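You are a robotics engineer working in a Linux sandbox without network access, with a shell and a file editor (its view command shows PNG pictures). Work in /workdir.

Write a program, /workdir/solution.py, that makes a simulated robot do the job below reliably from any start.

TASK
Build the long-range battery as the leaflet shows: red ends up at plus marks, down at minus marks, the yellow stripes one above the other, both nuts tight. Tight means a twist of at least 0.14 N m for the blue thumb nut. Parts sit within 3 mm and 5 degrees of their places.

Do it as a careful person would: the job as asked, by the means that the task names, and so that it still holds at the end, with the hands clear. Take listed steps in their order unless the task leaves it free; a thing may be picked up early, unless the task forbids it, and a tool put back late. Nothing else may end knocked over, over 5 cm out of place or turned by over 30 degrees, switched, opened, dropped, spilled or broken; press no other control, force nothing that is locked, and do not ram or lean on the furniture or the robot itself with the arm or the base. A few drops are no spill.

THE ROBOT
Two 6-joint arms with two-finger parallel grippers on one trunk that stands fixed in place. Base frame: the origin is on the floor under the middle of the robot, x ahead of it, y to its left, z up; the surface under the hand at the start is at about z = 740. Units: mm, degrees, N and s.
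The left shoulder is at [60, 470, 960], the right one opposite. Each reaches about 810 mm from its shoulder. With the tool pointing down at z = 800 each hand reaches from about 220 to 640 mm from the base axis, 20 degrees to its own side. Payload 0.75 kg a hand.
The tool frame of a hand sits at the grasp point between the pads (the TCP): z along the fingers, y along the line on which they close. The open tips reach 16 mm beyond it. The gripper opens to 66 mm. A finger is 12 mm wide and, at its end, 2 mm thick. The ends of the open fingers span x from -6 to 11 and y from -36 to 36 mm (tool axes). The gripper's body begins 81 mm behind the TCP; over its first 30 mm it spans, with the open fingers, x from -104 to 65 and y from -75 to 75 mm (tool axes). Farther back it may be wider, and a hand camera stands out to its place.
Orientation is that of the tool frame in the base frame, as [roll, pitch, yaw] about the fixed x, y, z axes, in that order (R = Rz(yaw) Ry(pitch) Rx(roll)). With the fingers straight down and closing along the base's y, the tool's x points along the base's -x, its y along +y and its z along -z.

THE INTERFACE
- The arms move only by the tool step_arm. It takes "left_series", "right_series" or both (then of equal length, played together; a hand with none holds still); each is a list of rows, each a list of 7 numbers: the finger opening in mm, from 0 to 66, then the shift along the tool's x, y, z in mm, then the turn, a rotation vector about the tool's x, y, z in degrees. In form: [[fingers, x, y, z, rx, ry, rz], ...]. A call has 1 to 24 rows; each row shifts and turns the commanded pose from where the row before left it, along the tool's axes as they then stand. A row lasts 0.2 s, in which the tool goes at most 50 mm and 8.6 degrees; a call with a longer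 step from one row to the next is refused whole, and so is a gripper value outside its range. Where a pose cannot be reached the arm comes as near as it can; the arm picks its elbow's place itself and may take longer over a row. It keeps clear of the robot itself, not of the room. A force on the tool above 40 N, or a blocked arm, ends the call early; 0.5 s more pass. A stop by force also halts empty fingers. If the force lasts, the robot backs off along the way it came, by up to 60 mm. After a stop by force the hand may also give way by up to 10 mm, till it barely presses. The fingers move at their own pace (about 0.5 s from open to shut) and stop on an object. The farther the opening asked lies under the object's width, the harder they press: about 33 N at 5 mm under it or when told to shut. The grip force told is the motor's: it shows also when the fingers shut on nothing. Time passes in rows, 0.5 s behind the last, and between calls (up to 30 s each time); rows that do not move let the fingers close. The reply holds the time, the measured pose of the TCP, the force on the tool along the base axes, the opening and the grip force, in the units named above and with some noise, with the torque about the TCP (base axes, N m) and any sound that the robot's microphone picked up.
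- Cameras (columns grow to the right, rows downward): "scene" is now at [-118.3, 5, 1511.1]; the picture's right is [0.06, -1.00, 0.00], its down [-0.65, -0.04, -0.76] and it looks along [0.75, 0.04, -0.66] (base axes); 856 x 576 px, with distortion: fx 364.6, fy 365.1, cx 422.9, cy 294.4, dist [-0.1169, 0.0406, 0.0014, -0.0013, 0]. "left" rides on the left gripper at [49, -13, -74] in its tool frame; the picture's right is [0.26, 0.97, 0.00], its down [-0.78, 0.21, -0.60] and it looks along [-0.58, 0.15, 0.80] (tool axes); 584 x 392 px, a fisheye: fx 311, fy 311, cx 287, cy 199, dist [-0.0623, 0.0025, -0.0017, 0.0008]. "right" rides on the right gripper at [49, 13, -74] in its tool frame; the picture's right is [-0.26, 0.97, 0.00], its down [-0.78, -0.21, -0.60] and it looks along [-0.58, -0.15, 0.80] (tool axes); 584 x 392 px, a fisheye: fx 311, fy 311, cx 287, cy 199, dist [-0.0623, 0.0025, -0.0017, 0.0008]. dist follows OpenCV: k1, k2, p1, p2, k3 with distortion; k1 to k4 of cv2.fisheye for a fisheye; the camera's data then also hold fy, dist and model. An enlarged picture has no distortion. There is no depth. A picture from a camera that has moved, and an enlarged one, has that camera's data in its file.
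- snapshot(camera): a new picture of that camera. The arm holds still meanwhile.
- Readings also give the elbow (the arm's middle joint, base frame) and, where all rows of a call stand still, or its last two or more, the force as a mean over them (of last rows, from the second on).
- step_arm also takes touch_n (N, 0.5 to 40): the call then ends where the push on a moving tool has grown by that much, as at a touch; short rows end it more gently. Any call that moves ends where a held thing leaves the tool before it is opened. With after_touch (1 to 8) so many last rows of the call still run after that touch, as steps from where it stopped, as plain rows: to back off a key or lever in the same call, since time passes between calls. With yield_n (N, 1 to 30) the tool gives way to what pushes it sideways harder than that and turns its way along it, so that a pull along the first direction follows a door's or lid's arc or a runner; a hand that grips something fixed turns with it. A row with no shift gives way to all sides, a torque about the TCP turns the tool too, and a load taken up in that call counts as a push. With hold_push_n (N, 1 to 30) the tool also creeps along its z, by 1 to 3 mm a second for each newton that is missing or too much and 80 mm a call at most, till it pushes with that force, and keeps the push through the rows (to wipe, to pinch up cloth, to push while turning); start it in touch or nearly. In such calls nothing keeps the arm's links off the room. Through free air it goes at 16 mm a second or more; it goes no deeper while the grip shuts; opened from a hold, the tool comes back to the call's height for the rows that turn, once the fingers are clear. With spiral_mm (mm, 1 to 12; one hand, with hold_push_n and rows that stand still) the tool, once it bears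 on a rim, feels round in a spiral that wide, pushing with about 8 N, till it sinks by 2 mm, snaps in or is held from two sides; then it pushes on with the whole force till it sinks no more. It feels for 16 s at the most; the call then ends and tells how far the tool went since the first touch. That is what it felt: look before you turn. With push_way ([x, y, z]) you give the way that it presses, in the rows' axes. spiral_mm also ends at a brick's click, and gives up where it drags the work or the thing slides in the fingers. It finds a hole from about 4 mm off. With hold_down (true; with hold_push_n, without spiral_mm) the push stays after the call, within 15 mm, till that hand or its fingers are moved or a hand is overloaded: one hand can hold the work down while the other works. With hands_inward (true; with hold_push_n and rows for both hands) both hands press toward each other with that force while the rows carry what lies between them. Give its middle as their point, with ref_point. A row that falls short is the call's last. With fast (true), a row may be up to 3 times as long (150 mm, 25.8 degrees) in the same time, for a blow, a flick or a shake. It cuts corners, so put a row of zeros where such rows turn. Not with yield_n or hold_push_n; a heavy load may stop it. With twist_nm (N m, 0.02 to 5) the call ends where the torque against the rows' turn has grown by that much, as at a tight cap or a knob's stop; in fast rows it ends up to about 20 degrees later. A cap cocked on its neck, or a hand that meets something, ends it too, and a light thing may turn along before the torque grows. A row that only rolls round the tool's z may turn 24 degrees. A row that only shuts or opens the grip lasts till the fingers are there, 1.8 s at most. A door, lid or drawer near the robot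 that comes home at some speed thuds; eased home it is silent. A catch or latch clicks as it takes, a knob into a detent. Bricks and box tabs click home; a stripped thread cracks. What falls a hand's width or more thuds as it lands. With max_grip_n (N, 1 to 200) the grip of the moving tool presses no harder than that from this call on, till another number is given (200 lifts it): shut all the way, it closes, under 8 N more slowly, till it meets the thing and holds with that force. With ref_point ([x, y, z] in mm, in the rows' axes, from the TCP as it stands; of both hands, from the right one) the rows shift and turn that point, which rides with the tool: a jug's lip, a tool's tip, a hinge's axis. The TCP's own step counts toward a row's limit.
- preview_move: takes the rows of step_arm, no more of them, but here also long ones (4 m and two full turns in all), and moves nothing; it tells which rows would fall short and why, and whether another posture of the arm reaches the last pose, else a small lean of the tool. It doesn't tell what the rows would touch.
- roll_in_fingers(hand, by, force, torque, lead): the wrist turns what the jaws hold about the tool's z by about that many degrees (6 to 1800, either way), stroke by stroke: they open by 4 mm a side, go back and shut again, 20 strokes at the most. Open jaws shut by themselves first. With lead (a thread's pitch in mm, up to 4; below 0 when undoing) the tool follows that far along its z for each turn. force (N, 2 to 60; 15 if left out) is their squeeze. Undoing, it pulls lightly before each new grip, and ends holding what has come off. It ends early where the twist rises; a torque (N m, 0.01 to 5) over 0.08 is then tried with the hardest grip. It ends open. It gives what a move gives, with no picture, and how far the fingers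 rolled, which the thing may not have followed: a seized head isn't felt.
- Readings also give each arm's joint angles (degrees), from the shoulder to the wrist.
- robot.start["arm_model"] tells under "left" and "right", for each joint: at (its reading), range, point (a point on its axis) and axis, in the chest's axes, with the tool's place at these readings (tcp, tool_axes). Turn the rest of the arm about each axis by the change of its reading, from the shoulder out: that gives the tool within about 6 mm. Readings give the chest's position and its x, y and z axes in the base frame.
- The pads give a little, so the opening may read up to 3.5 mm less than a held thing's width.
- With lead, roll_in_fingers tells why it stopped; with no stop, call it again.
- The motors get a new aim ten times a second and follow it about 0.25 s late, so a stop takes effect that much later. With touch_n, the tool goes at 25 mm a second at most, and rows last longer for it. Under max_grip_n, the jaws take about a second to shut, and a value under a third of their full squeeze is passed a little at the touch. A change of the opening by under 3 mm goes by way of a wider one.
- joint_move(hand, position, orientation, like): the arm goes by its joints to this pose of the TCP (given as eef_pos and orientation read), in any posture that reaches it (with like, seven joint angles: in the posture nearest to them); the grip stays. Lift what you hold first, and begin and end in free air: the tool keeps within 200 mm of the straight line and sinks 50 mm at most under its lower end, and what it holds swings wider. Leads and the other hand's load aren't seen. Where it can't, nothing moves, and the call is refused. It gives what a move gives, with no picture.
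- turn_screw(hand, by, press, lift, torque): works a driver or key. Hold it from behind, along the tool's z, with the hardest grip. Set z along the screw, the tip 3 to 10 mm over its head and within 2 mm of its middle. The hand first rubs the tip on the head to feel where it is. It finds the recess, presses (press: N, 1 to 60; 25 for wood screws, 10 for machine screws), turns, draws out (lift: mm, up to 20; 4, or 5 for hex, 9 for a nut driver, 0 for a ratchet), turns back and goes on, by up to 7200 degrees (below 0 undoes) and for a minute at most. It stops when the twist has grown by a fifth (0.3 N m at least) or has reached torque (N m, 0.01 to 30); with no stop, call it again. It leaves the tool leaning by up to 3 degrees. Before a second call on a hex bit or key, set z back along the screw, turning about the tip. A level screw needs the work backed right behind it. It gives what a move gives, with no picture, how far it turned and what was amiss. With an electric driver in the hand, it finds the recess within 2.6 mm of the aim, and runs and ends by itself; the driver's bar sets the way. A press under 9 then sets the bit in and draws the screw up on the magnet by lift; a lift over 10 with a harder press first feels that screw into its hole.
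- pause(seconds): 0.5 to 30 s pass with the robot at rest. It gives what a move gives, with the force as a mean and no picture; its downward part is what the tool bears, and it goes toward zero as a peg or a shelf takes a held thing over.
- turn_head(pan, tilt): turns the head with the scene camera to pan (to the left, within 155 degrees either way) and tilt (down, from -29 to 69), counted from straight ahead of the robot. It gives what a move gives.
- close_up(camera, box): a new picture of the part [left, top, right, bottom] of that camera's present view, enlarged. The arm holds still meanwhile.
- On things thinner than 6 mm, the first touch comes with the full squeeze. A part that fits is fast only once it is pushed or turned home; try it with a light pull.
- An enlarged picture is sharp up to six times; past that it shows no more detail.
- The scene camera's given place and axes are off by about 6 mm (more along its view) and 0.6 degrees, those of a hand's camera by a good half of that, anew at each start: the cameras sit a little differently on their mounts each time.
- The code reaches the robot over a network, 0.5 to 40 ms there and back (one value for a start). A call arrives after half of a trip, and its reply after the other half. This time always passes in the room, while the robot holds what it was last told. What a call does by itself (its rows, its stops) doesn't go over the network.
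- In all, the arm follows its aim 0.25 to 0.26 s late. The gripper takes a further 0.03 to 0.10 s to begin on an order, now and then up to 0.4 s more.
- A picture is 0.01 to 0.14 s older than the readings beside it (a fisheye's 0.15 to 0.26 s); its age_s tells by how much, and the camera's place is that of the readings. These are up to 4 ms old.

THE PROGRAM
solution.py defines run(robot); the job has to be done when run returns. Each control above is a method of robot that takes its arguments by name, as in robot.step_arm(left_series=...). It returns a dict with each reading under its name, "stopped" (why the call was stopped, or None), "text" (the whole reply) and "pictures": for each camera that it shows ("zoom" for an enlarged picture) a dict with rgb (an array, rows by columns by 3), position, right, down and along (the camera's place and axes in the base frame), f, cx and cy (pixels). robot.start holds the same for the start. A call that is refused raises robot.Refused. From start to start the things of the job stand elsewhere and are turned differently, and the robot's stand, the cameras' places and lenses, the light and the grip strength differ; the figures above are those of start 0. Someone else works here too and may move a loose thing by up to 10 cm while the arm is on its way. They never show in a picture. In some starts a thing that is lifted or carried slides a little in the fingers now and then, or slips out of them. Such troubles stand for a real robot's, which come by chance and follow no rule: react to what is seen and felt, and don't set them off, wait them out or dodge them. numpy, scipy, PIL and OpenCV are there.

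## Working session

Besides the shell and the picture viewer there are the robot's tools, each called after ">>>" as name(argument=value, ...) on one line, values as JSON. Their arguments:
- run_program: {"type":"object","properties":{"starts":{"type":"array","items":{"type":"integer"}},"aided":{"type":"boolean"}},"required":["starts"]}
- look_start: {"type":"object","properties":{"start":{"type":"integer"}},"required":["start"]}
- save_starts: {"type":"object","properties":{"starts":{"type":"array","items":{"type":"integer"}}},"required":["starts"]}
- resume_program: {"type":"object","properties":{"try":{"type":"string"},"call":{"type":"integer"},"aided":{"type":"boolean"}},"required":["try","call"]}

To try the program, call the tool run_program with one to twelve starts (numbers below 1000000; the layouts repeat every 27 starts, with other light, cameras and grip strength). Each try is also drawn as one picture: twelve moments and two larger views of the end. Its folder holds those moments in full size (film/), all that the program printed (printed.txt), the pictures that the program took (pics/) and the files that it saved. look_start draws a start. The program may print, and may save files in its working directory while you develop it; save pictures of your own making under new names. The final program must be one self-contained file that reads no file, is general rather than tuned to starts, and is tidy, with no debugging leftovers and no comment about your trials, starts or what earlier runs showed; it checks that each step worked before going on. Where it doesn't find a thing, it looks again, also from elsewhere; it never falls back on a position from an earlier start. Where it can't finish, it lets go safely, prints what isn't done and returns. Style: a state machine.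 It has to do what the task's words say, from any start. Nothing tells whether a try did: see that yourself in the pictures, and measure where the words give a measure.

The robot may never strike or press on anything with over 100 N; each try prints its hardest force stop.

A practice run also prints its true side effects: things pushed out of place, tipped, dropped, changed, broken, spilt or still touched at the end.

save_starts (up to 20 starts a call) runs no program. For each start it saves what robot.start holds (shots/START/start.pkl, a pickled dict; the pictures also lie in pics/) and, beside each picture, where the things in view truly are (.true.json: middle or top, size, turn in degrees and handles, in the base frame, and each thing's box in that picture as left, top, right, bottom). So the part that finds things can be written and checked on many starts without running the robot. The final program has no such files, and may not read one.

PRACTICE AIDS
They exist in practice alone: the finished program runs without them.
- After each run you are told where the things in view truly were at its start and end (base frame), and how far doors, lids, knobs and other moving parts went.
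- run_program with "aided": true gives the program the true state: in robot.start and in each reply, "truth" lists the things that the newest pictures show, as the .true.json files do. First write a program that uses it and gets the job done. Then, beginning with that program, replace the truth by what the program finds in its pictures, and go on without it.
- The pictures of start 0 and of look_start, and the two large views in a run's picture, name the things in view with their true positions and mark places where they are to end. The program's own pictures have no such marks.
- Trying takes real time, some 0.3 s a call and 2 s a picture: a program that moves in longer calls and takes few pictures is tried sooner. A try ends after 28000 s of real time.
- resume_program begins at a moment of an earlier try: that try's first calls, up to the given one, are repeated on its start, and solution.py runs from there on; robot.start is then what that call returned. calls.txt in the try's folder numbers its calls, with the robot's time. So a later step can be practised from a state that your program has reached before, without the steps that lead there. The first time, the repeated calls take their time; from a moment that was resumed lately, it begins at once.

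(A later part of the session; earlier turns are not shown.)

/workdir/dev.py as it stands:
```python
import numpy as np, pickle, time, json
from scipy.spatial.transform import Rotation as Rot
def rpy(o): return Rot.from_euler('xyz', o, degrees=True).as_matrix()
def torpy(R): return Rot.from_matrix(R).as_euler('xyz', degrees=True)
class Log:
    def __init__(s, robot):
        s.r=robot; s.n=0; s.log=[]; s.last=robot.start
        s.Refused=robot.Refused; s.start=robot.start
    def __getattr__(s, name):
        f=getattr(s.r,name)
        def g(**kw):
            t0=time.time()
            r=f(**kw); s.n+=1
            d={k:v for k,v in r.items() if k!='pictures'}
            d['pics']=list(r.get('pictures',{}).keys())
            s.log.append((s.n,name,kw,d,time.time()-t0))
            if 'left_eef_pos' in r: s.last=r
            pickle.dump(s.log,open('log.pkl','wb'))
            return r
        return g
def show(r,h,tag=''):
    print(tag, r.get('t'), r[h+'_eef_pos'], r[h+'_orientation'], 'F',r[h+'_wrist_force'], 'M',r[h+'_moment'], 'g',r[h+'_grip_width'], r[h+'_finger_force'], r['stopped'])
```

```bash
cd /workdir; cat > kin.py <<'EOF'
import numpy as np
from scipy.spatial.transform import Rotation as Rot
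def rotv(v): return Rot.from_rotvec(v).as_matrix()
def logr(R): return Rot.from_matrix(R).as_rotvec()
def rpy(o): return Rot.from_euler('xyz', o, degrees=True).as_matrix()
def pose(R,p):
    T=np.eye(4); T[:3,:3]=R; T[:3,3]=p; return T
J6=[0,1,3,4,5,6]
class Kin:
    def __init__(s, m, chest=(0,0,960.)):
        s.at=np.array(m['at'])[J6]; s.pt=np.array(m['point'])[J6]+chest; ax=np.array(m['axis'])[J6]
        s.ax=ax/np.linalg.norm(ax,axis=1)[:,None]
        u,_,vt=np.linalg.svd(np.array(m['tool_axes']).T)
        s.T0=pose(u@vt,np.array(m['tcp'])+chest)
    def fk(s,q,jac=False):
        T=np.eye(4); A=[];P=[]
        for i in range(6):
            A.append(T[:3,:3]@s.ax[i]); P.append(T[:3,:3]@s.pt[i]+T[:3,3])
            R=rotv(s.ax[i]*np.radians(q[i]-s.at[i])); T=T@pose(R,s.pt[i]-R@s.pt[i])
        T=T@s.T0
        if not jac: return T
        A=np.array(A);P=np.array(P)
        return T,np.vstack([np.cross(A,T[:3,3]-P).T*np.pi/180,A.T])
    def ik(s,T,q):
        q=np.array(q,float)
        for _ in range(30):
            F,J=s.fk(q,True)
            e=np.r_[T[:3,3]-F[:3,3],np.degrees(logr(T[:3,:3]@F[:3,:3].T))]
            d=np.linalg.solve(J,e); q+=d*min(1,20/np.abs(d).max()) if np.abs(d).max()>0 else 0
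            if np.abs(d).max()<1e-4: break
        return q
EOF
python3 - <<'EOF'
import pickle,numpy as np
from kin import *
np.set_printoptions(precision=2,suppress=True,linewidth=200)
st=pickle.load(open('shots/5/start.pkl','rb'))
print(st.keys())
K=Kin(st['arm_model']['left'])
log=pickle.load(open('runs/003_start5/log.pkl','rb'))
C=None
for n,name,kw,d,dt in log:
    if name=='joint_move' and kw['hand']=='left': C=pose(rpy(kw['orientation']),kw['position'])
    elif name=='step_arm':
        for r in kw['left_series']: C=C@pose(rotv(np.radians(r[4:])),r[1:4])
    elif name!='pause': continue
    if C is None: continue
    qr=np.array(d['left_joint angles'])[J6]
    M=pose(rpy(d['left_orientation']),d['left_eef_pos'])
    qm=K.ik(M,qr); qc=K.ik(C,qr)
    print(n,'qc',qc,'qc-qm',qc-qm,'qm-qr',qm-qr)
EOF
```

```text
dict_keys(['stopped', 'text', 't', 'left_eef_pos', 'left_orientation', 'left_wrist_force', 'left_moment', 'left_grip_width', 'left_finger_force', 'left_joint angles', 'left_elbow', 'right_eef_pos', 'right_orientation', 'right_wrist_force', 'right_moment', 'right_grip_width', 'right_finger_force', 'right_joint angles', 'right_elbow', 'chest position', 'chest axes', 'head pan, tilt', 'pictures', 'arm_model'])
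2 qc [46.73 30.52 76.63  0.03 72.88 46.68] qc-qm [-0.14 -0.42 -0.09  0.12 -0.35 -0.27] qm-qr [0.07 0.04 0.01 0.01 0.03 0.05]
3 qc [46.73 30.52 76.63  0.03 72.88 46.68] qc-qm [-0.14 -0.47 -0.08  0.12 -0.3  -0.27] qm-qr [ 0.07  0.1  -0.1   0.01  0.09  0.04]
4 qc [46.73 30.52 76.63  0.03 72.88 46.68] qc-qm [-0.14 -0.46 -0.14  0.12 -0.25 -0.27] qm-qr [ 0.07 -0.02 -0.03  0.01  0.04  0.05]
8 qc [46.82 30.39 76.86  0.03 72.79 46.76] qc-qm [-0.05 -0.58  0.02  0.12 -0.3  -0.18] qm-qr [ 0.07 -0.03  0.03  0.01 -0.01  0.05]
9 qc [46.9  30.25 77.09  0.03 72.69 46.85] qc-qm [ 0.04 -0.69  0.15  0.12 -0.32 -0.09] qm-qr [ 0.06 -0.06  0.03  0.01 -0.09  0.04]
10 qc [46.99 30.12 77.31  0.03 72.6  46.93] qc-qm [ 0.16 -0.89  0.14  0.11 -0.24  0.03] qm-qr [ 0.03  0.01 -0.02  0.02 -0.06  0.  ]
11 qc [47.08 29.99 77.54  0.03 72.51 47.02] qc-qm [ 0.25 -0.98 -0.13  0.1  -0.16  0.13] qm-qr [ 0.03 -0.03 -0.02  0.03 -0.03 -0.01]
12 qc [47.16 29.86 77.77  0.03 72.41 47.11] qc-qm [ 0.33 -1.11  0.06  0.1  -0.23  0.2 ] qm-qr [-0.07 -0.04  0.01  0.03 -0.06  0.  ]
13 qc [47.25 29.72 77.99  0.03 72.32 47.19] qc-qm [ 0.35 -1.21 -0.07  0.17 -0.21  0.21] qm-qr [-0.   -0.06  0.06 -0.04  0.03 -0.01]
14 qc [47.16 29.86 77.77  0.03 72.41 47.11] qc-qm [ 0.21 -1.07 -0.31  0.17 -0.11  0.06] qm-qr [ 0.06 -0.07  0.08 -0.04  0.02  0.04]
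15 qc [47.08 29.99 77.54  0.03 72.51 47.02] qc-qm [ 0.12 -0.94 -0.54  0.17 -0.02 -0.02] qm-qr [ 0.06 -0.07  0.08 -0.04  0.02  0.04]
16 qc [46.99 30.12 77.31  0.03 72.6  46.93] qc-qm [ 0.05 -0.83 -0.7   0.08 -0.17 -0.07] qm-qr [ 0.04 -0.05  0.01  0.04  0.07  0.  ]
17 qc [46.9  30.25 77.09  0.03 72.69 46.85] qc-qm [-0.07 -0.67 -0.95  0.16 -0.01 -0.21] qm-qr [-0.03 -0.07  0.04 -0.03  0.    0.06]
18 qc [46.82 30.39 76.86  0.03 72.79 46.76] qc-qm [-0.12 -0.6  -0.95  0.09 -0.01 -0.23] qm-qr [-0.07 -0.01  0.01  0.04 -0.01 -0.01]
19 qc [46.73 30.52 76.63  0.03 72.88 46.68] qc-qm [-0.25 -0.6  -0.7   0.17 -0.18 -0.39] qm-qr [-0.02  0.03 -0.07 -0.04  0.07  0.07]
20 qc [46.65 30.38 76.87  0.03 72.78 46.6 ] qc-qm [-0.29 -0.71 -0.52  0.1  -0.19 -0.32] qm-qr [ 0.05 -0.01 -0.01  0.03 -0.03  0.01]
21 qc [46.57 30.24 77.12  0.03 72.68 46.52] qc-qm [-0.38 -0.85 -0.28  0.1  -0.29 -0.3 ] qm-qr [ 0.05 -0.01 -0.01  0.03 -0.03 -0.09]
22 qc [46.49 30.1  77.36  0.03 72.58 46.44] qc-qm [-0.42 -1.   -0.02  0.1  -0.4  -0.24] qm-qr [ 0.01  0.   -0.03  0.03 -0.02 -0.03]
23 qc [46.41 29.95 77.6   0.03 72.48 46.35] qc-qm [-0.51 -1.14  0.1   0.1  -0.37 -0.33] qm-qr [ 0.02 -0.   -0.    0.03  0.06  0.08]
24 qc [46.33 29.81 77.84  0.03 72.38 46.27] qc-qm [-0.46 -1.24 -0.    0.1  -0.32 -0.28] qm-qr [-0.01 -0.05  0.04  0.03  0.   -0.05]
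25 qc [46.25 29.67 78.08  0.03 72.28 46.19] qc-qm [-0.54 -1.37  0.17  0.1  -0.37 -0.36] qm-qr [-0.01 -0.06  0.1   0.03 -0.05 -0.05]
26 qc [46.33 29.81 77.84  0.03 72.38 46.27] qc-qm [-0.36 -1.28 -0.06  0.11 -0.22 -0.18] qm-qr [-0.01 -0.01  0.    0.02  0.    0.05]
27 qc [46.41 29.95 77.6   0.03 72.48 46.35] qc-qm [-0.27 -1.12 -0.33  0.11 -0.11 -0.09] qm-qr [-0.02 -0.03  0.02  0.02 -0.01  0.05]
28 qc [46.49 30.1  77.36  0.03 72.58 46.44] qc-qm [-0.19 -1.01 -0.49  0.1  -0.2  -0.01] qm-qr [-0.02  0.01 -0.05  0.03  0.08  0.04]
29 qc [46.57 30.24 77.12  0.03 72.68 46.52] qc-qm [-0.1  -0.85 -0.79  0.1  -0.2   0.08] qm-qr [-0.03 -0.01  0.01  0.03 -0.02  0.03]
30 qc [46.65 30.38 76.87  0.03 72.78 46.6 ] qc-qm [-0.03 -0.7  -0.79  0.18 -0.15  0.13] qm-qr [-0.02 -0.02  0.06 -0.05  0.03  0.07]
31 qc [46.73 30.52 76.63  0.03 72.88 46.68] qc-qm [ 0.04 -0.56 -0.74  0.18 -0.19  0.19] qm-qr [-0.   -0.02 -0.03 -0.05 -0.02  0.09]
32 qc [46.73 30.58 76.72  0.03 72.73 46.68] qc-qm [ 0.06 -0.76 -0.38  0.11 -0.42  0.24] qm-qr [-0.03  0.04 -0.1   0.02  0.05  0.04]
33 qc [46.73 30.65 76.82  0.03 72.57 46.68] qc-qm [ 0.06 -0.63 -0.4   0.11 -0.39  0.23] qm-qr [-0.02 -0.03  0.02  0.02 -0.04  0.04]
34 qc [46.73 30.71 76.91  0.03 72.42 46.68] qc-qm [ 0.05 -0.56 -0.31  0.11 -0.41  0.22] qm-qr [-0.02 -0.03  0.12  0.02 -0.08  0.05]
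35 qc [46.73 30.77 77.01  0.03 72.26 46.68] qc-qm [ 0.04 -0.53 -0.12  0.12 -0.34  0.21] qm-qr [-0.01 -0.   -0.07  0.01  0.   -0.03]
36 qc [46.73 30.83 77.1   0.03 72.1  46.68] qc-qm [ 0.04 -0.47 -0.07  0.13 -0.32  0.21] qm-qr [-0.01 -0.   -0.03  0.   -0.08 -0.03]
37 qc [46.73 30.9  77.19  0.03 71.95 46.68] qc-qm [ 0.03 -0.48 -0.08  0.13 -0.29  0.19] qm-qr [ 0.01  0.08 -0.13  0.    0.14 -0.01]
38 qc [46.73 30.83 77.1   0.03 72.1  46.68] qc-qm [ 0.03 -0.53 -0.24  0.13 -0.08  0.19] qm-qr [ 0.01  0.06 -0.06  0.    0.09 -0.01]
39 qc [46.73 30.77 77.01  0.03 72.26 46.68] qc-qm [ 0.03 -0.54 -0.43  0.13  0.13  0.19] qm-qr [ 0.01  0.01  0.04  0.   -0.07 -0.01]
40 qc [46.73 30.71 76.91  0.03 72.42 46.68] qc-qm [ 0.03 -0.59 -0.55  0.12 -0.    0.2 ] qm-qr [ 0.   -0.01  0.06  0.01 -0.08 -0.03]
41 qc [46.73 30.65 76.82  0.03 72.57 46.68] qc-qm [ 0.01 -0.7  -0.56  0.19  0.05  0.15] qm-qr [ 0.03 -0.06 -0.03 -0.06  0.02  0.02]
42 qc [46.73 30.58 76.72  0.03 72.73 46.68] qc-qm [ 0.03 -0.74 -0.7   0.11  0.03  0.21] qm-qr [ 0.   -0.07  0.02  0.02  0.   -0.03]
43 qc [46.73 30.52 76.63  0.03 72.88 46.68] qc-qm [ 0.02 -0.81 -0.8   0.11  0.04  0.2 ] qm-qr [ 0.01 -0.07  0.02  0.02 -0.06 -0.03]
44 qc [46.73 33.33 79.88  0.03 66.83 46.67] qc-qm [ 0.07 -0.51  0.16  0.06 -0.43  0.25] qm-qr [-0.03  0.04  0.02  0.08  0.06 -0.07]
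45 qc [46.73 33.33 79.88  0.03 66.83 46.67] qc-qm [ 0.04 -0.51  0.08  0.13 -0.28  0.19] qm-qr [-0.01 -0.06 -0.   -0.    0.01 -0.02]
48 qc [ 46.74  33.31  79.91  -0.04  66.81 -43.29] qc-qm [ 0.06 -0.84 -0.21  0.1  -0.36 -0.19] qm-qr [-0.02  0.05  0.03  0.06 -0.03 -0.1 ]
49 qc [ 46.74  33.31  79.91  -0.04  66.81 -43.29] qc-qm [ 0.03 -0.83 -0.24  0.19 -0.14 -0.26] qm-qr [ 0.02  0.04 -0.04 -0.03  0.05 -0.03]
52 qc [  46.73   33.29   79.94   -0.05   66.74 -123.3 ] qc-qm [ 0.02 -0.83 -0.28  0.31  0.11 -0.7 ] qm-qr [ 0.01 -0.08  0.02 -0.06  0.03  0.  ]
53 qc [  46.73   33.29   79.94   -0.05   66.74 -123.3 ] qc-qm [ 0.04 -0.84 -0.28  0.23  0.06 -0.35] qm-qr [-0.01 -0.06  0.01  0.03  0.08  0.05]
56 qc [ 46.72  33.32  79.9    0.04  66.76 126.66] qc-qm [ 0.03 -0.87 -0.49  0.17 -0.12  0.25] qm-qr [-0.01 -0.01 -0.01  0.07 -0.02  0.01]
57 qc [ 46.72  33.32  79.9    0.04  66.76 126.66] qc-qm [ 0.03 -0.87 -0.49  0.17 -0.12  0.25] qm-qr [-0.01 -0.01 -0.01  0.07 -0.02  0.01]
60 qc [ 1.54 35.78 83.96 -0.01 60.31  1.5 ] qc-qm [-0.34 -0.5  -0.07  0.2  -0.14 -0.64] qm-qr [-0.02 -0.02  0.02 -0.11 -0.05  0.04]
61 qc [ 1.54 35.78 83.96 -0.01 60.31  1.5 ] qc-qm [-0.33 -0.51 -0.11  0.2  -0.09 -0.53] qm-qr [-0.03 -0.01  0.07 -0.11 -0.11  0.03]
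64 qc [  1.54  35.76  84.    -0.06  60.24 -88.48] qc-qm [-0.27 -0.62 -0.35 -0.04 -0.13 -0.16] qm-qr [ 0.02 -0.02  0.05 -0.02 -0.03 -0.02]
65 qc [  1.54  35.76  84.    -0.06  60.24 -88.48] qc-qm [-0.27 -0.63 -0.35 -0.04 -0.12 -0.16] qm-qr [ 0.02 -0.01  0.05 -0.02 -0.04  0.08]
68 qc [ 1.53 35.79 83.95  0.05 60.27 91.46] qc-qm [-0.26 -0.67 -0.35  0.09  0.01  0.39] qm-qr [-0.01  0.06 -0.    0.06  0.05 -0.04]
69 qc [ 1.53 35.79 83.95  0.05 60.27 91.46] qc-qm [-0.26 -0.7  -0.32  0.09  0.01  0.29] qm-qr [-0.01  0.08 -0.13  0.06  0.05  0.06]
72 qc [  5.55   5.76 126.76  -0.    47.54   5.5 ] qc-qm [ 0.43 -1.26  0.02  0.1   0.02 -0.34] qm-qr [ 0.02  0.01 -0.07 -0.01  0.12  0.04]
73 qc [  5.55   5.76 126.76  -0.    47.54   5.5 ] qc-qm [ 0.39 -1.12 -0.04  0.12  0.05 -0.29] qm-qr [-0.03 -0.02 -0.   -0.02  0.09 -0.  ]
```

```bash
cd /workdir; cat > cam.py <<'EOF'
import numpy as np, cv2, json
from kin import *
class Cam:
    def __init__(s,d,rgb=None):
        u,_,vt=np.linalg.svd(np.array([d['right'],d['down'],d['along']],float).T)
        s.T=pose(u@vt,d['position']); s.f=np.array([d['f'],d.get('fy',d['f'])]); s.c=np.array([d['cx'],d['cy']])
        s.model=d.get('model'); s.k=np.array(d.get('dist',[0]*5),float); s.rgb=d.get('rgb',rgb)
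    def px(s,X):
        X=np.asarray(X,float); z=np.maximum(X[...,2:3],1e-3); k=s.k
        if s.model=='fisheye':
            r=np.linalg.norm(X[...,:2],axis=-1,keepdims=True)+1e-9; t=np.arctan2(r,X[...,2:3]); t2=t*t
            n=X[...,:2]/r*t*(1+t2*(k[0]+t2*(k[1]+t2*(k[2]+t2*k[3]))))
        else:
            n=X[...,:2]/z
            if s.model:
                x,y=n[...,0],n[...,1]; r2=x*x+y*y; g=1+r2*(k[0]+r2*(k[1]+r2*k[4]))
                n=np.stack([x*g+2*k[2]*x*y+k[3]*(r2+2*x*x),y*g+k[2]*(r2+2*y*y)+2*k[3]*x*y],-1)
        return n*s.f+s.c
    def proj(s,P,T=None):
        T=s.T if T is None else T
        return s.px((np.asarray(P,float)-T[:3,3])@T[:3,:3])
    def rays(s,uv):
        uv=np.asarray(uv,float).reshape(-1,1,2); K=np.array([[s.f[0],0,s.c[0]],[0,s.f[1],s.c[1]],[0,0,1]])
        if s.model=='fisheye': n=cv2.fisheye.undistortPoints(uv,K,s.k[:4])
        else: n=cv2.undistortPoints(uv,K,s.k)
        return np.c_[n.reshape(-1,2),np.ones(len(uv))]
    def onplane(s,uv,z,T=None):
        T=s.T if T is None else T
        d=s.rays(uv)@T[:3,:3].T
        return T[:3,3]+d*((z-T[2,3])/d[:,2:3])
def load(f):
    return Cam(json.load(open(f+'.json')),cv2.imread(f+'.png')[...,::-1].copy())
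EOF
cat >> dev.py <<'EOF'
from cam import *
class H:
    def __init__(s,R,h):
        s.R=R; s.h=h; r=R.start
        s.raw=Cam(r['pictures'][h]); s.M=np.linalg.inv(s.read())@s.raw.T; s.C=s.read(); s.g=66
    def read(s):
        r=s.R.last; return pose(rpy(r[s.h+'_orientation']),r[s.h+'_eef_pos'])
    def jm(s,p,Rm):
        s.C=pose(Rm,p); return s.R.joint_move(hand=s.h,position=list(map(float,p)),orientation=list(map(float,torpy(Rm))))
    def go(s,p,Rm=None,step=30,g=None,**kw):
        if g is not None: s.g=g
        T=pose(s.C[:3,:3] if Rm is None else Rm,p); w=logr(s.C[:3,:3].T@T[:3,:3]); d=T[:3,3]-s.C[:3,3]
        n=int(max(1,np.ceil(np.linalg.norm(d)/step),np.ceil(np.degrees(np.linalg.norm(w))/8)))
        rows=[]; C=s.C
        for i in range(n):
            t=C[:3,:3].T@d/n; rows.append([float(x) for x in [s.g,*t,*np.degrees(w/n)]]); C=C@pose(rotv(w/n),t)
        s.C=C
        for i in range(0,n,24): r=s.R.step_arm(**{s.h+'_series':rows[i:i+24]},**kw)
        return r
    def zoom(s,P,half):
        u,v=s.raw.proj(P,s.read()@s.M)
        u=np.clip(u,half,584-half); v=np.clip(v,half/4,392-half/4)
        return s.R.close_up(camera=s.h,box=[int(u-half),int(v-half/4),int(u+half),int(v+half/4)])
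def down(yaw,lean=0):
    return rotv([0,0,np.radians(yaw)])@rpy([180,0,180])@rotv([0,np.radians(lean),0])
EOF
cat > solution.py <<'EOF'
import sys; sys.path.insert(0,'/workdir')
from dev import *
def run(robot):
    R=Log(robot); L=H(R,'left'); Q=H(R,'right')
    Q.jm([300,-450,1000],down(0))
    def view(A,P,yaw,lean,dist,half,off=0):
        Rm=down(yaw,lean); p=np.array(P)-Rm@np.array([off,0,dist])
        try: r=A.jm(p,Rm)
        except robot.Refused as e: print('refused',P,yaw,lean,e); return
        r=R.pause(seconds=0.5); show(r,A.h,f'{R.n} {yaw} {lean}'); A.zoom(P,half)
    for yaw,lean in [(0,0),(-50,0),(-120,0),(60,0),(100,0),(180,0),(-50,-30),(-50,30),(100,-30),(10,-35)]:
        view(L,[396,113,765],yaw,lean,115,130,-10)
    for yaw,lean in [(0,0),(90,0),(-90,0),(160,0),(0,-35),(40,-35),(150,-30)]:
        view(L,[544,457,750],yaw,lean,85,140,-10)
    for yaw,lean in [(0,0),(0,-40),(0,30)]:
        view(L,[369,440,785],yaw,lean,65,80,-5)
    L.jm([369,440,950],down(0))
    for yaw,lean in [(30,0),(30,-40),(30,25)]:
        view(Q,[402,-199,747],yaw,lean,45,50)
    for yaw,lean in [(45,0),(45,-35)]:
        view(Q,[435,-93,790],yaw,lean,70,100)
    Q.jm([400,-300,900],down(30))
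    for g in (66,45,30,19,8,0):
        Q.go(Q.C[:3,3],g=g); r=R.pause(seconds=0.5); show(r,'right',f'{R.n} g')
        R.close_up(camera='right',box=[150,130,420,170])
    R.snapshot(camera='right')
    S=Cam(robot.start['pictures']['scene'])
    for yaw,g in ((0,66),(0,21),(90,21)):
        Q.jm([350,-100,1050],down(yaw,-35) if yaw==0 else rotv([0,-0.61,0])@down(90)); Q.go(Q.C[:3,3],g=g); r=R.pause(seconds=0.5); show(r,'right',f'{R.n} g')
        u,v=S.proj(Q.read()@np.array([0,0,-50,1.]))[:2] if False else S.proj((Q.read()@np.array([0,0,-50,1.]))[:3])
        R.close_up(camera='scene',box=[int(u-90),int(v-60),int(u+90),int(v+60)])
EOF
python3 -c "
from dev import *
print(down(0,-30)[:,2], down(0,30)[:,2])"
```

```text
[ 5.00000000e-01  4.48251839e-17 -8.66025404e-01] [-5.00000000e-01  1.67289864e-16 -8.66025404e-01]
```

```bash
cd /workdir; python3 - <<'EOF'
s=open('solution.py').read()
s=s.replace("try: r=A.jm(p,Rm)","if A.C[2,3]<880: A.go([A.C[0,3],A.C[1,3],890])\n        try: r=A.jm([p[0],p[1],max(p[2],890)],Rm); A.go(p)")
s=s.replace("L.jm([369,440,950],down(0))","L.go([369,440,950],down(0))").replace("Q.jm([400,-300,900],down(30))","Q.go([400,-300,900],down(30))")
open('solution.py','w').write(s)
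EOF
```

```text
(no output)
```

>>> run_program(starts=[5])

```text
start 5: the program ran to its end; ended at 137 s after 139 calls; force stops 0; side effects: none; picture: runs/004_start5/film.png
truly, at the start (base frame, mm): cell holder middle [396.0, 113.0, 784.0], turned 9.0 degrees; teal cell middle [502.0, 45.0, 775.0], turned 144.0 degrees; teal cell middle [435.0, -93.0, 780.0], turned -90.0 degrees; teal cell middle [369.0, 440.0, 775.0], turned 26.0 degrees; teal cell middle [435.0, -9.0, 780.0], turned -90.0 degrees; teal cell middle [587.0, -51.0, 775.0], turned 170.0 degrees; teal cell middle [616.0, 123.0, 780.0], turned -87.0 degrees; contact lid middle [544.0, 457.0, 751.0], turned -78.0 degrees; blue thumb nut middle [402.0, -199.0, 747.0], turned 153.0 degrees; blue thumb nut middle [514.0, -199.0, 747.0], turned 101.0 degrees; cell rack middle [435.0, -51.0, 750.0], turned -90.0 degrees
truly, at the end (base frame, mm): cell holder middle [396.0, 113.0, 784.0], turned 9.0 degrees; teal cell middle [502.0, 45.0, 775.0], turned 144.0 degrees; teal cell middle [435.0, -93.0, 780.0], turned -90.0 degrees; teal cell middle [369.0, 440.0, 775.0], turned 26.0 degrees; teal cell middle [435.0, -9.0, 780.0], turned -90.0 degrees; teal cell middle [587.0, -51.0, 775.0], turned 170.0 degrees; teal cell middle [616.0, 123.0, 780.0], turned -87.0 degrees; contact lid middle [544.0, 457.0, 751.0], turned -78.0 degrees; blue thumb nut middle [413.0, -295.0, 747.0], turned 153.0 degrees; blue thumb nut middle [514.0, -199.0, 747.0], turned 101.0 degrees; cell rack middle [435.0, -51.0, 750.0], turned -90.0 degrees; cell rack middle [613.0, 165.0, 750.0], turned -87.0 degrees
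 65.9 0.0 None
48 -90 0 51.0 [543.2, 465.6, 830.6] [-179.2, -0.1, 90.0] F [0.4, -0.6, 1.9] M [-0.05, 0.09, 0.11] g 65.9 0.0 None
53 160 0 58.0 [551.1, 456.7, 831.3] [180.0, 0.6, -20.0] F [1.3, 0.4, 2.4] M [0.01, 0.1, -0.03] g 65.9 0.0 None
58 0 -35 64.0 [485.1, 458.1, 823.4] [-180.0, 34.1, 179.5] F [-1.1, -1.0, 1.7] M [-0.04, -0.03, -0.01] g 65.9 0.1 None
63 40 -35 69.3 [498.2, 423.5, 810.9] [179.3, 34.6, -140.0] F [0.4, 0.2, 2.6] M [0.06, 0.08, 0.02] g 65.9 0.1 None
refused [544, 457, 750] 150 -30 it found no way there; nothing moved
68 0 0 74.3 [362.7, 438.6, 849.5] [179.6, -0.4, 179.7] F [0.4, 0.3, 2.0] M [0.07, 0.07, 0.01] g 65.9 0.1 None
73 0 -40 79.6 [322.4, 440.7, 831.3] [179.8, 39.8, -179.9] F [0.6, 0.9, 2.6] M [0.0, 0.1, -0.02] g 65.9 0.0 None
78 0 30 85.3 [396.1, 438.5, 842.2] [179.5, -30.2, -179.7] F [1.8, -0.1, 1.5] M [0.06, 0.09, 0.02] g 65.9 0.0 None
83 30 0 90.7 [400.1, -202.8, 789.6] [-179.9, -0.5, -150.0] F [0.6, 1.2, 3.0] M [-0.06, 0.06, 0.06] g 65.9 0.2 None
88 30 -40 96.5 [375.1, -216.2, 780.2] [-179.8, 39.4, -149.9] F [0.4, 0.6, 3.4] M [-0.04, 0.09, 0.0] g 65.9 0.2 None
93 30 25 103.0 [415.8, -189.6, 783.1] [-179.7, -25.3, -149.9] F [-0.1, 0.4, 2.2] M [-0.07, 0.02, 0.01] g 65.9 0.1 None
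98 45 0 107.3 [434.0, -94.9, 854.5] [-180.0, -0.8, -135.2] F [0.7, 0.8, 1.4] M [-0.02, 0.07, -0.07] g 65.9 0.1 None
103 45 -35 112.0 [407.3, -123.7, 842.3] [-179.7, 34.1, -135.0] F [1.0, -0.5, 1.8] M [-0.06, 0.08, -0.01] g 65.9 0.0 None
107 g 115.8 [393.9, -301.4, 886.1] [179.9, -2.1, -150.1] F [-0.1, 0.0, -3.9] M [0.05, -0.1, -0.06] g 65.9 0.2 None
110 g 117.8 [393.9, -301.1, 886.6] [179.8, -2.0, -149.9] F [1.1, 1.5, -2.6] M [-0.03, -0.04, 0.0] g 45.1 0.1 None
113 g 119.9 [394.4, -301.6, 887.0] [179.9, -2.0, -149.8] F [-0.2, 1.4, -3.1] M [0.02, -0.05, -0.04] g 30.0 0.1 None
116 g 121.9 [395.0, -302.0, 887.5] [-179.9, -1.9, -149.7] F [0.2, 0.2, -1.8] M [0.02, 0.01, -0.03] g 18.9 0.0 None
119 g 124.3 [394.3, -301.7, 888.2] [179.9, -2.1, -149.8] F [0.5, 0.4, -2.9] M [0.02, -0.01, -0.02] g 8.1 0.0 None
122 g 126.4 [395.2, -300.6, 888.5] [179.8, -1.8, -149.7] F [1.3, 1.5, -1.4] M [-0.05, 0.03, -0.03] g 0.0 24.9 None
127 g 130.4 [349.8, -101.8, 1032.9] [-177.5, 33.7, -178.7] F [0.0, -0.4, -2.2] M [0.04, -0.02, 0.07] g 65.5 0.1 None
131 g 133.3 [349.7, -101.8, 1033.6] [-177.6, 33.7, -178.9] F [0.2, 0.1, -1.2] M [-0.06, 0.04, 0.03] g 21.5 0.0 None
135 g 137.1 [349.8, -101.2, 1034.4] [-146.2, -1.7, -90.2] F [0.2, 0.1, -2.2] M [0.02, -0.06, 0.0] g 21.5 0.1 None
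```

```bash
cd /workdir; cat > mont.py <<'EOF'
import sys,cv2,numpy as np,os
def mont(files,out='/tmp/m.png',cols=3,w=520,asp=None):
    ims=[]; raw=[cv2.imread(f) if isinstance(f,str) else f for f in files]
    h=int(w*(asp or raw[0].shape[0]/raw[0].shape[1]))
    for f,im in zip(files,raw):
        s=min(w/im.shape[1],h/im.shape[0])
        im=cv2.resize(im,None,fx=s,fy=s,interpolation=cv2.INTER_AREA if s<1 else cv2.INTER_CUBIC)
        c=np.zeros((h,w,3),np.uint8); c[:im.shape[0],:im.shape[1]]=im[:h,:w]
        if isinstance(f,str): cv2.putText(c,os.path.basename(f)[:-4],(3,14),0,0.5,(0,255,255),1)
        ims.append(c)
    while len(ims)%cols: ims.append(np.zeros_like(ims[0]))
    cv2.imwrite(out,np.vstack([np.hstack(ims[i:i+cols]) for i in range(0,len(ims),cols)]))
if __name__=='__main__':
    mont(sys.argv[4:],out=sys.argv[1],cols=int(sys.argv[2]),w=int(sys.argv[3]))
EOF
F=($(ls runs/004_start5/pics/*.png | grep -v 000_)); echo ${#F[@]}; python3 mont.py /tmp/m.png 4 400 ${F[@]:0:16};  python3 mont.py /tmp/m2.png 5 320 ${F[@]:16:20}
```

```text
32
```

View /tmp/m.png

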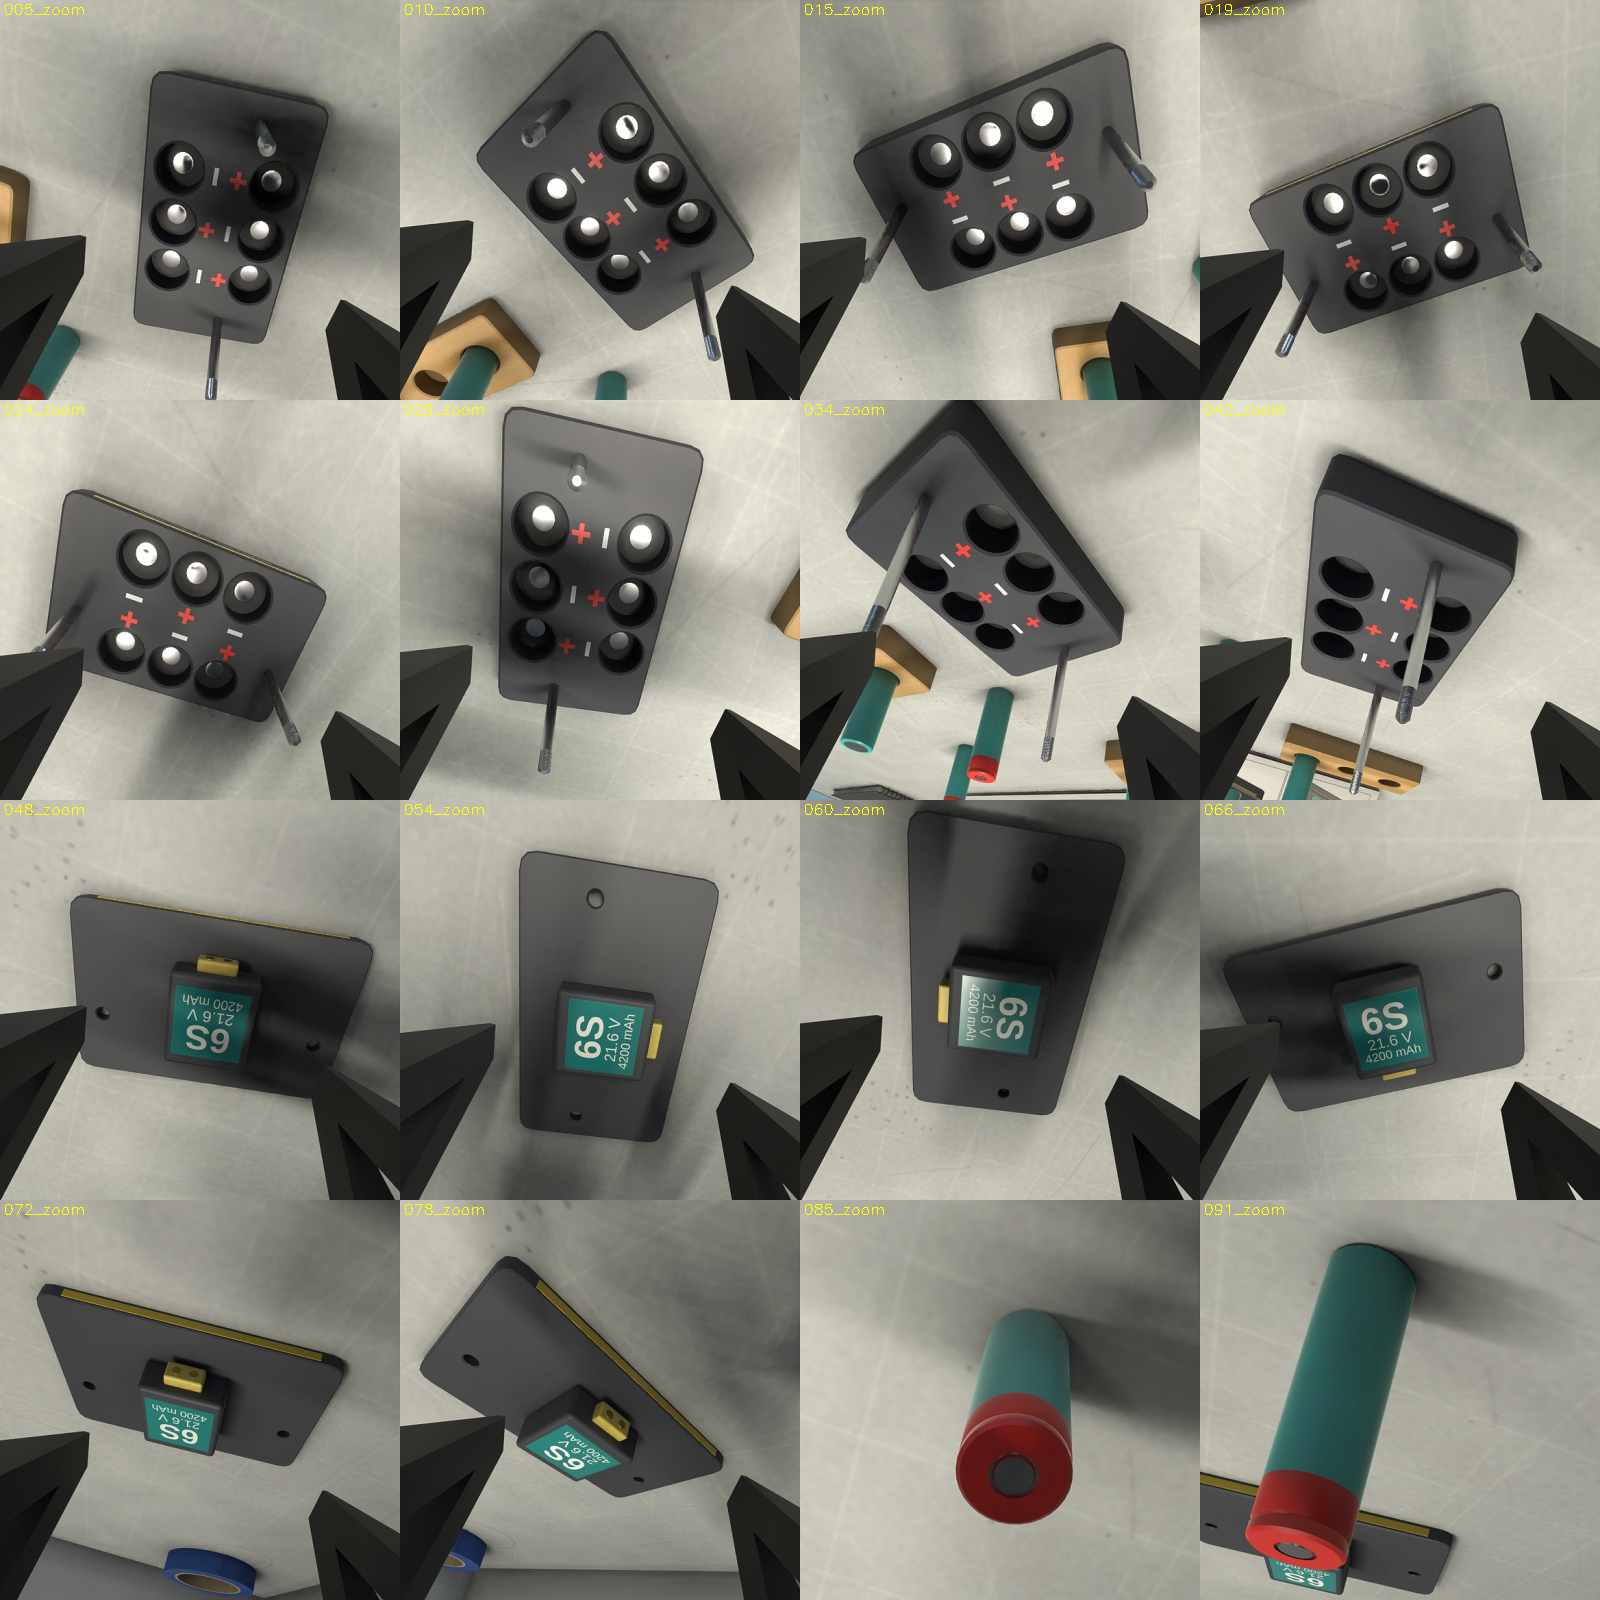

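View /tmp/m2.png

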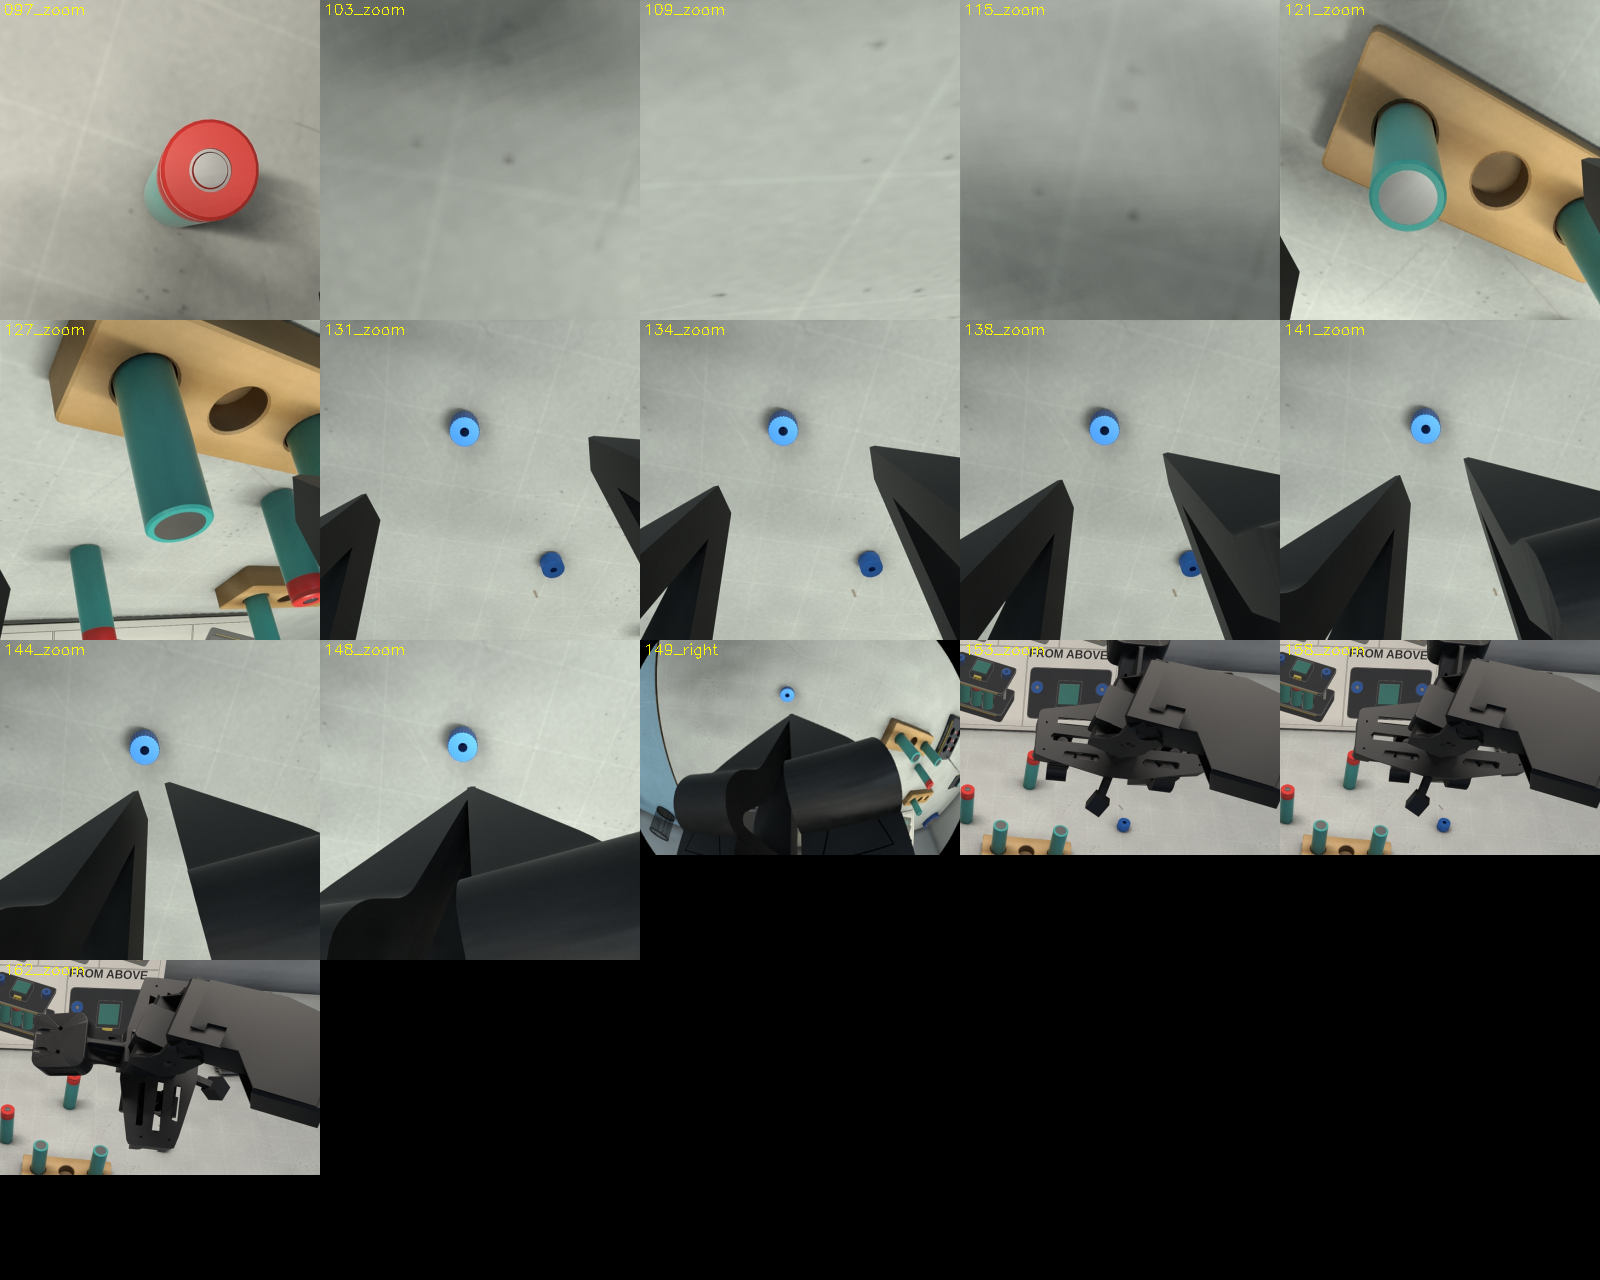

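```bash
cd /workdir; python3 - <<'EOF'
import cv2,numpy as np
from mont import mont
g=lambda im:(255*(im/255.)**0.6).astype(np.uint8)
P='runs/004_start5/pics/'
a=cv2.imread(P+'042_zoom.png'); b=cv2.imread(P+'029_zoom.png'); c=cv2.imread(P+'078_zoom.png'); d=cv2.imread(P+'054_zoom.png')
mont([g(a[200:500,140:440]),g(b[0:300,140:440]),g(c[70:370,30:330]),g(d[70:370,170:470])],cols=2,w=750)
EOF
```

```text
(no output)
```

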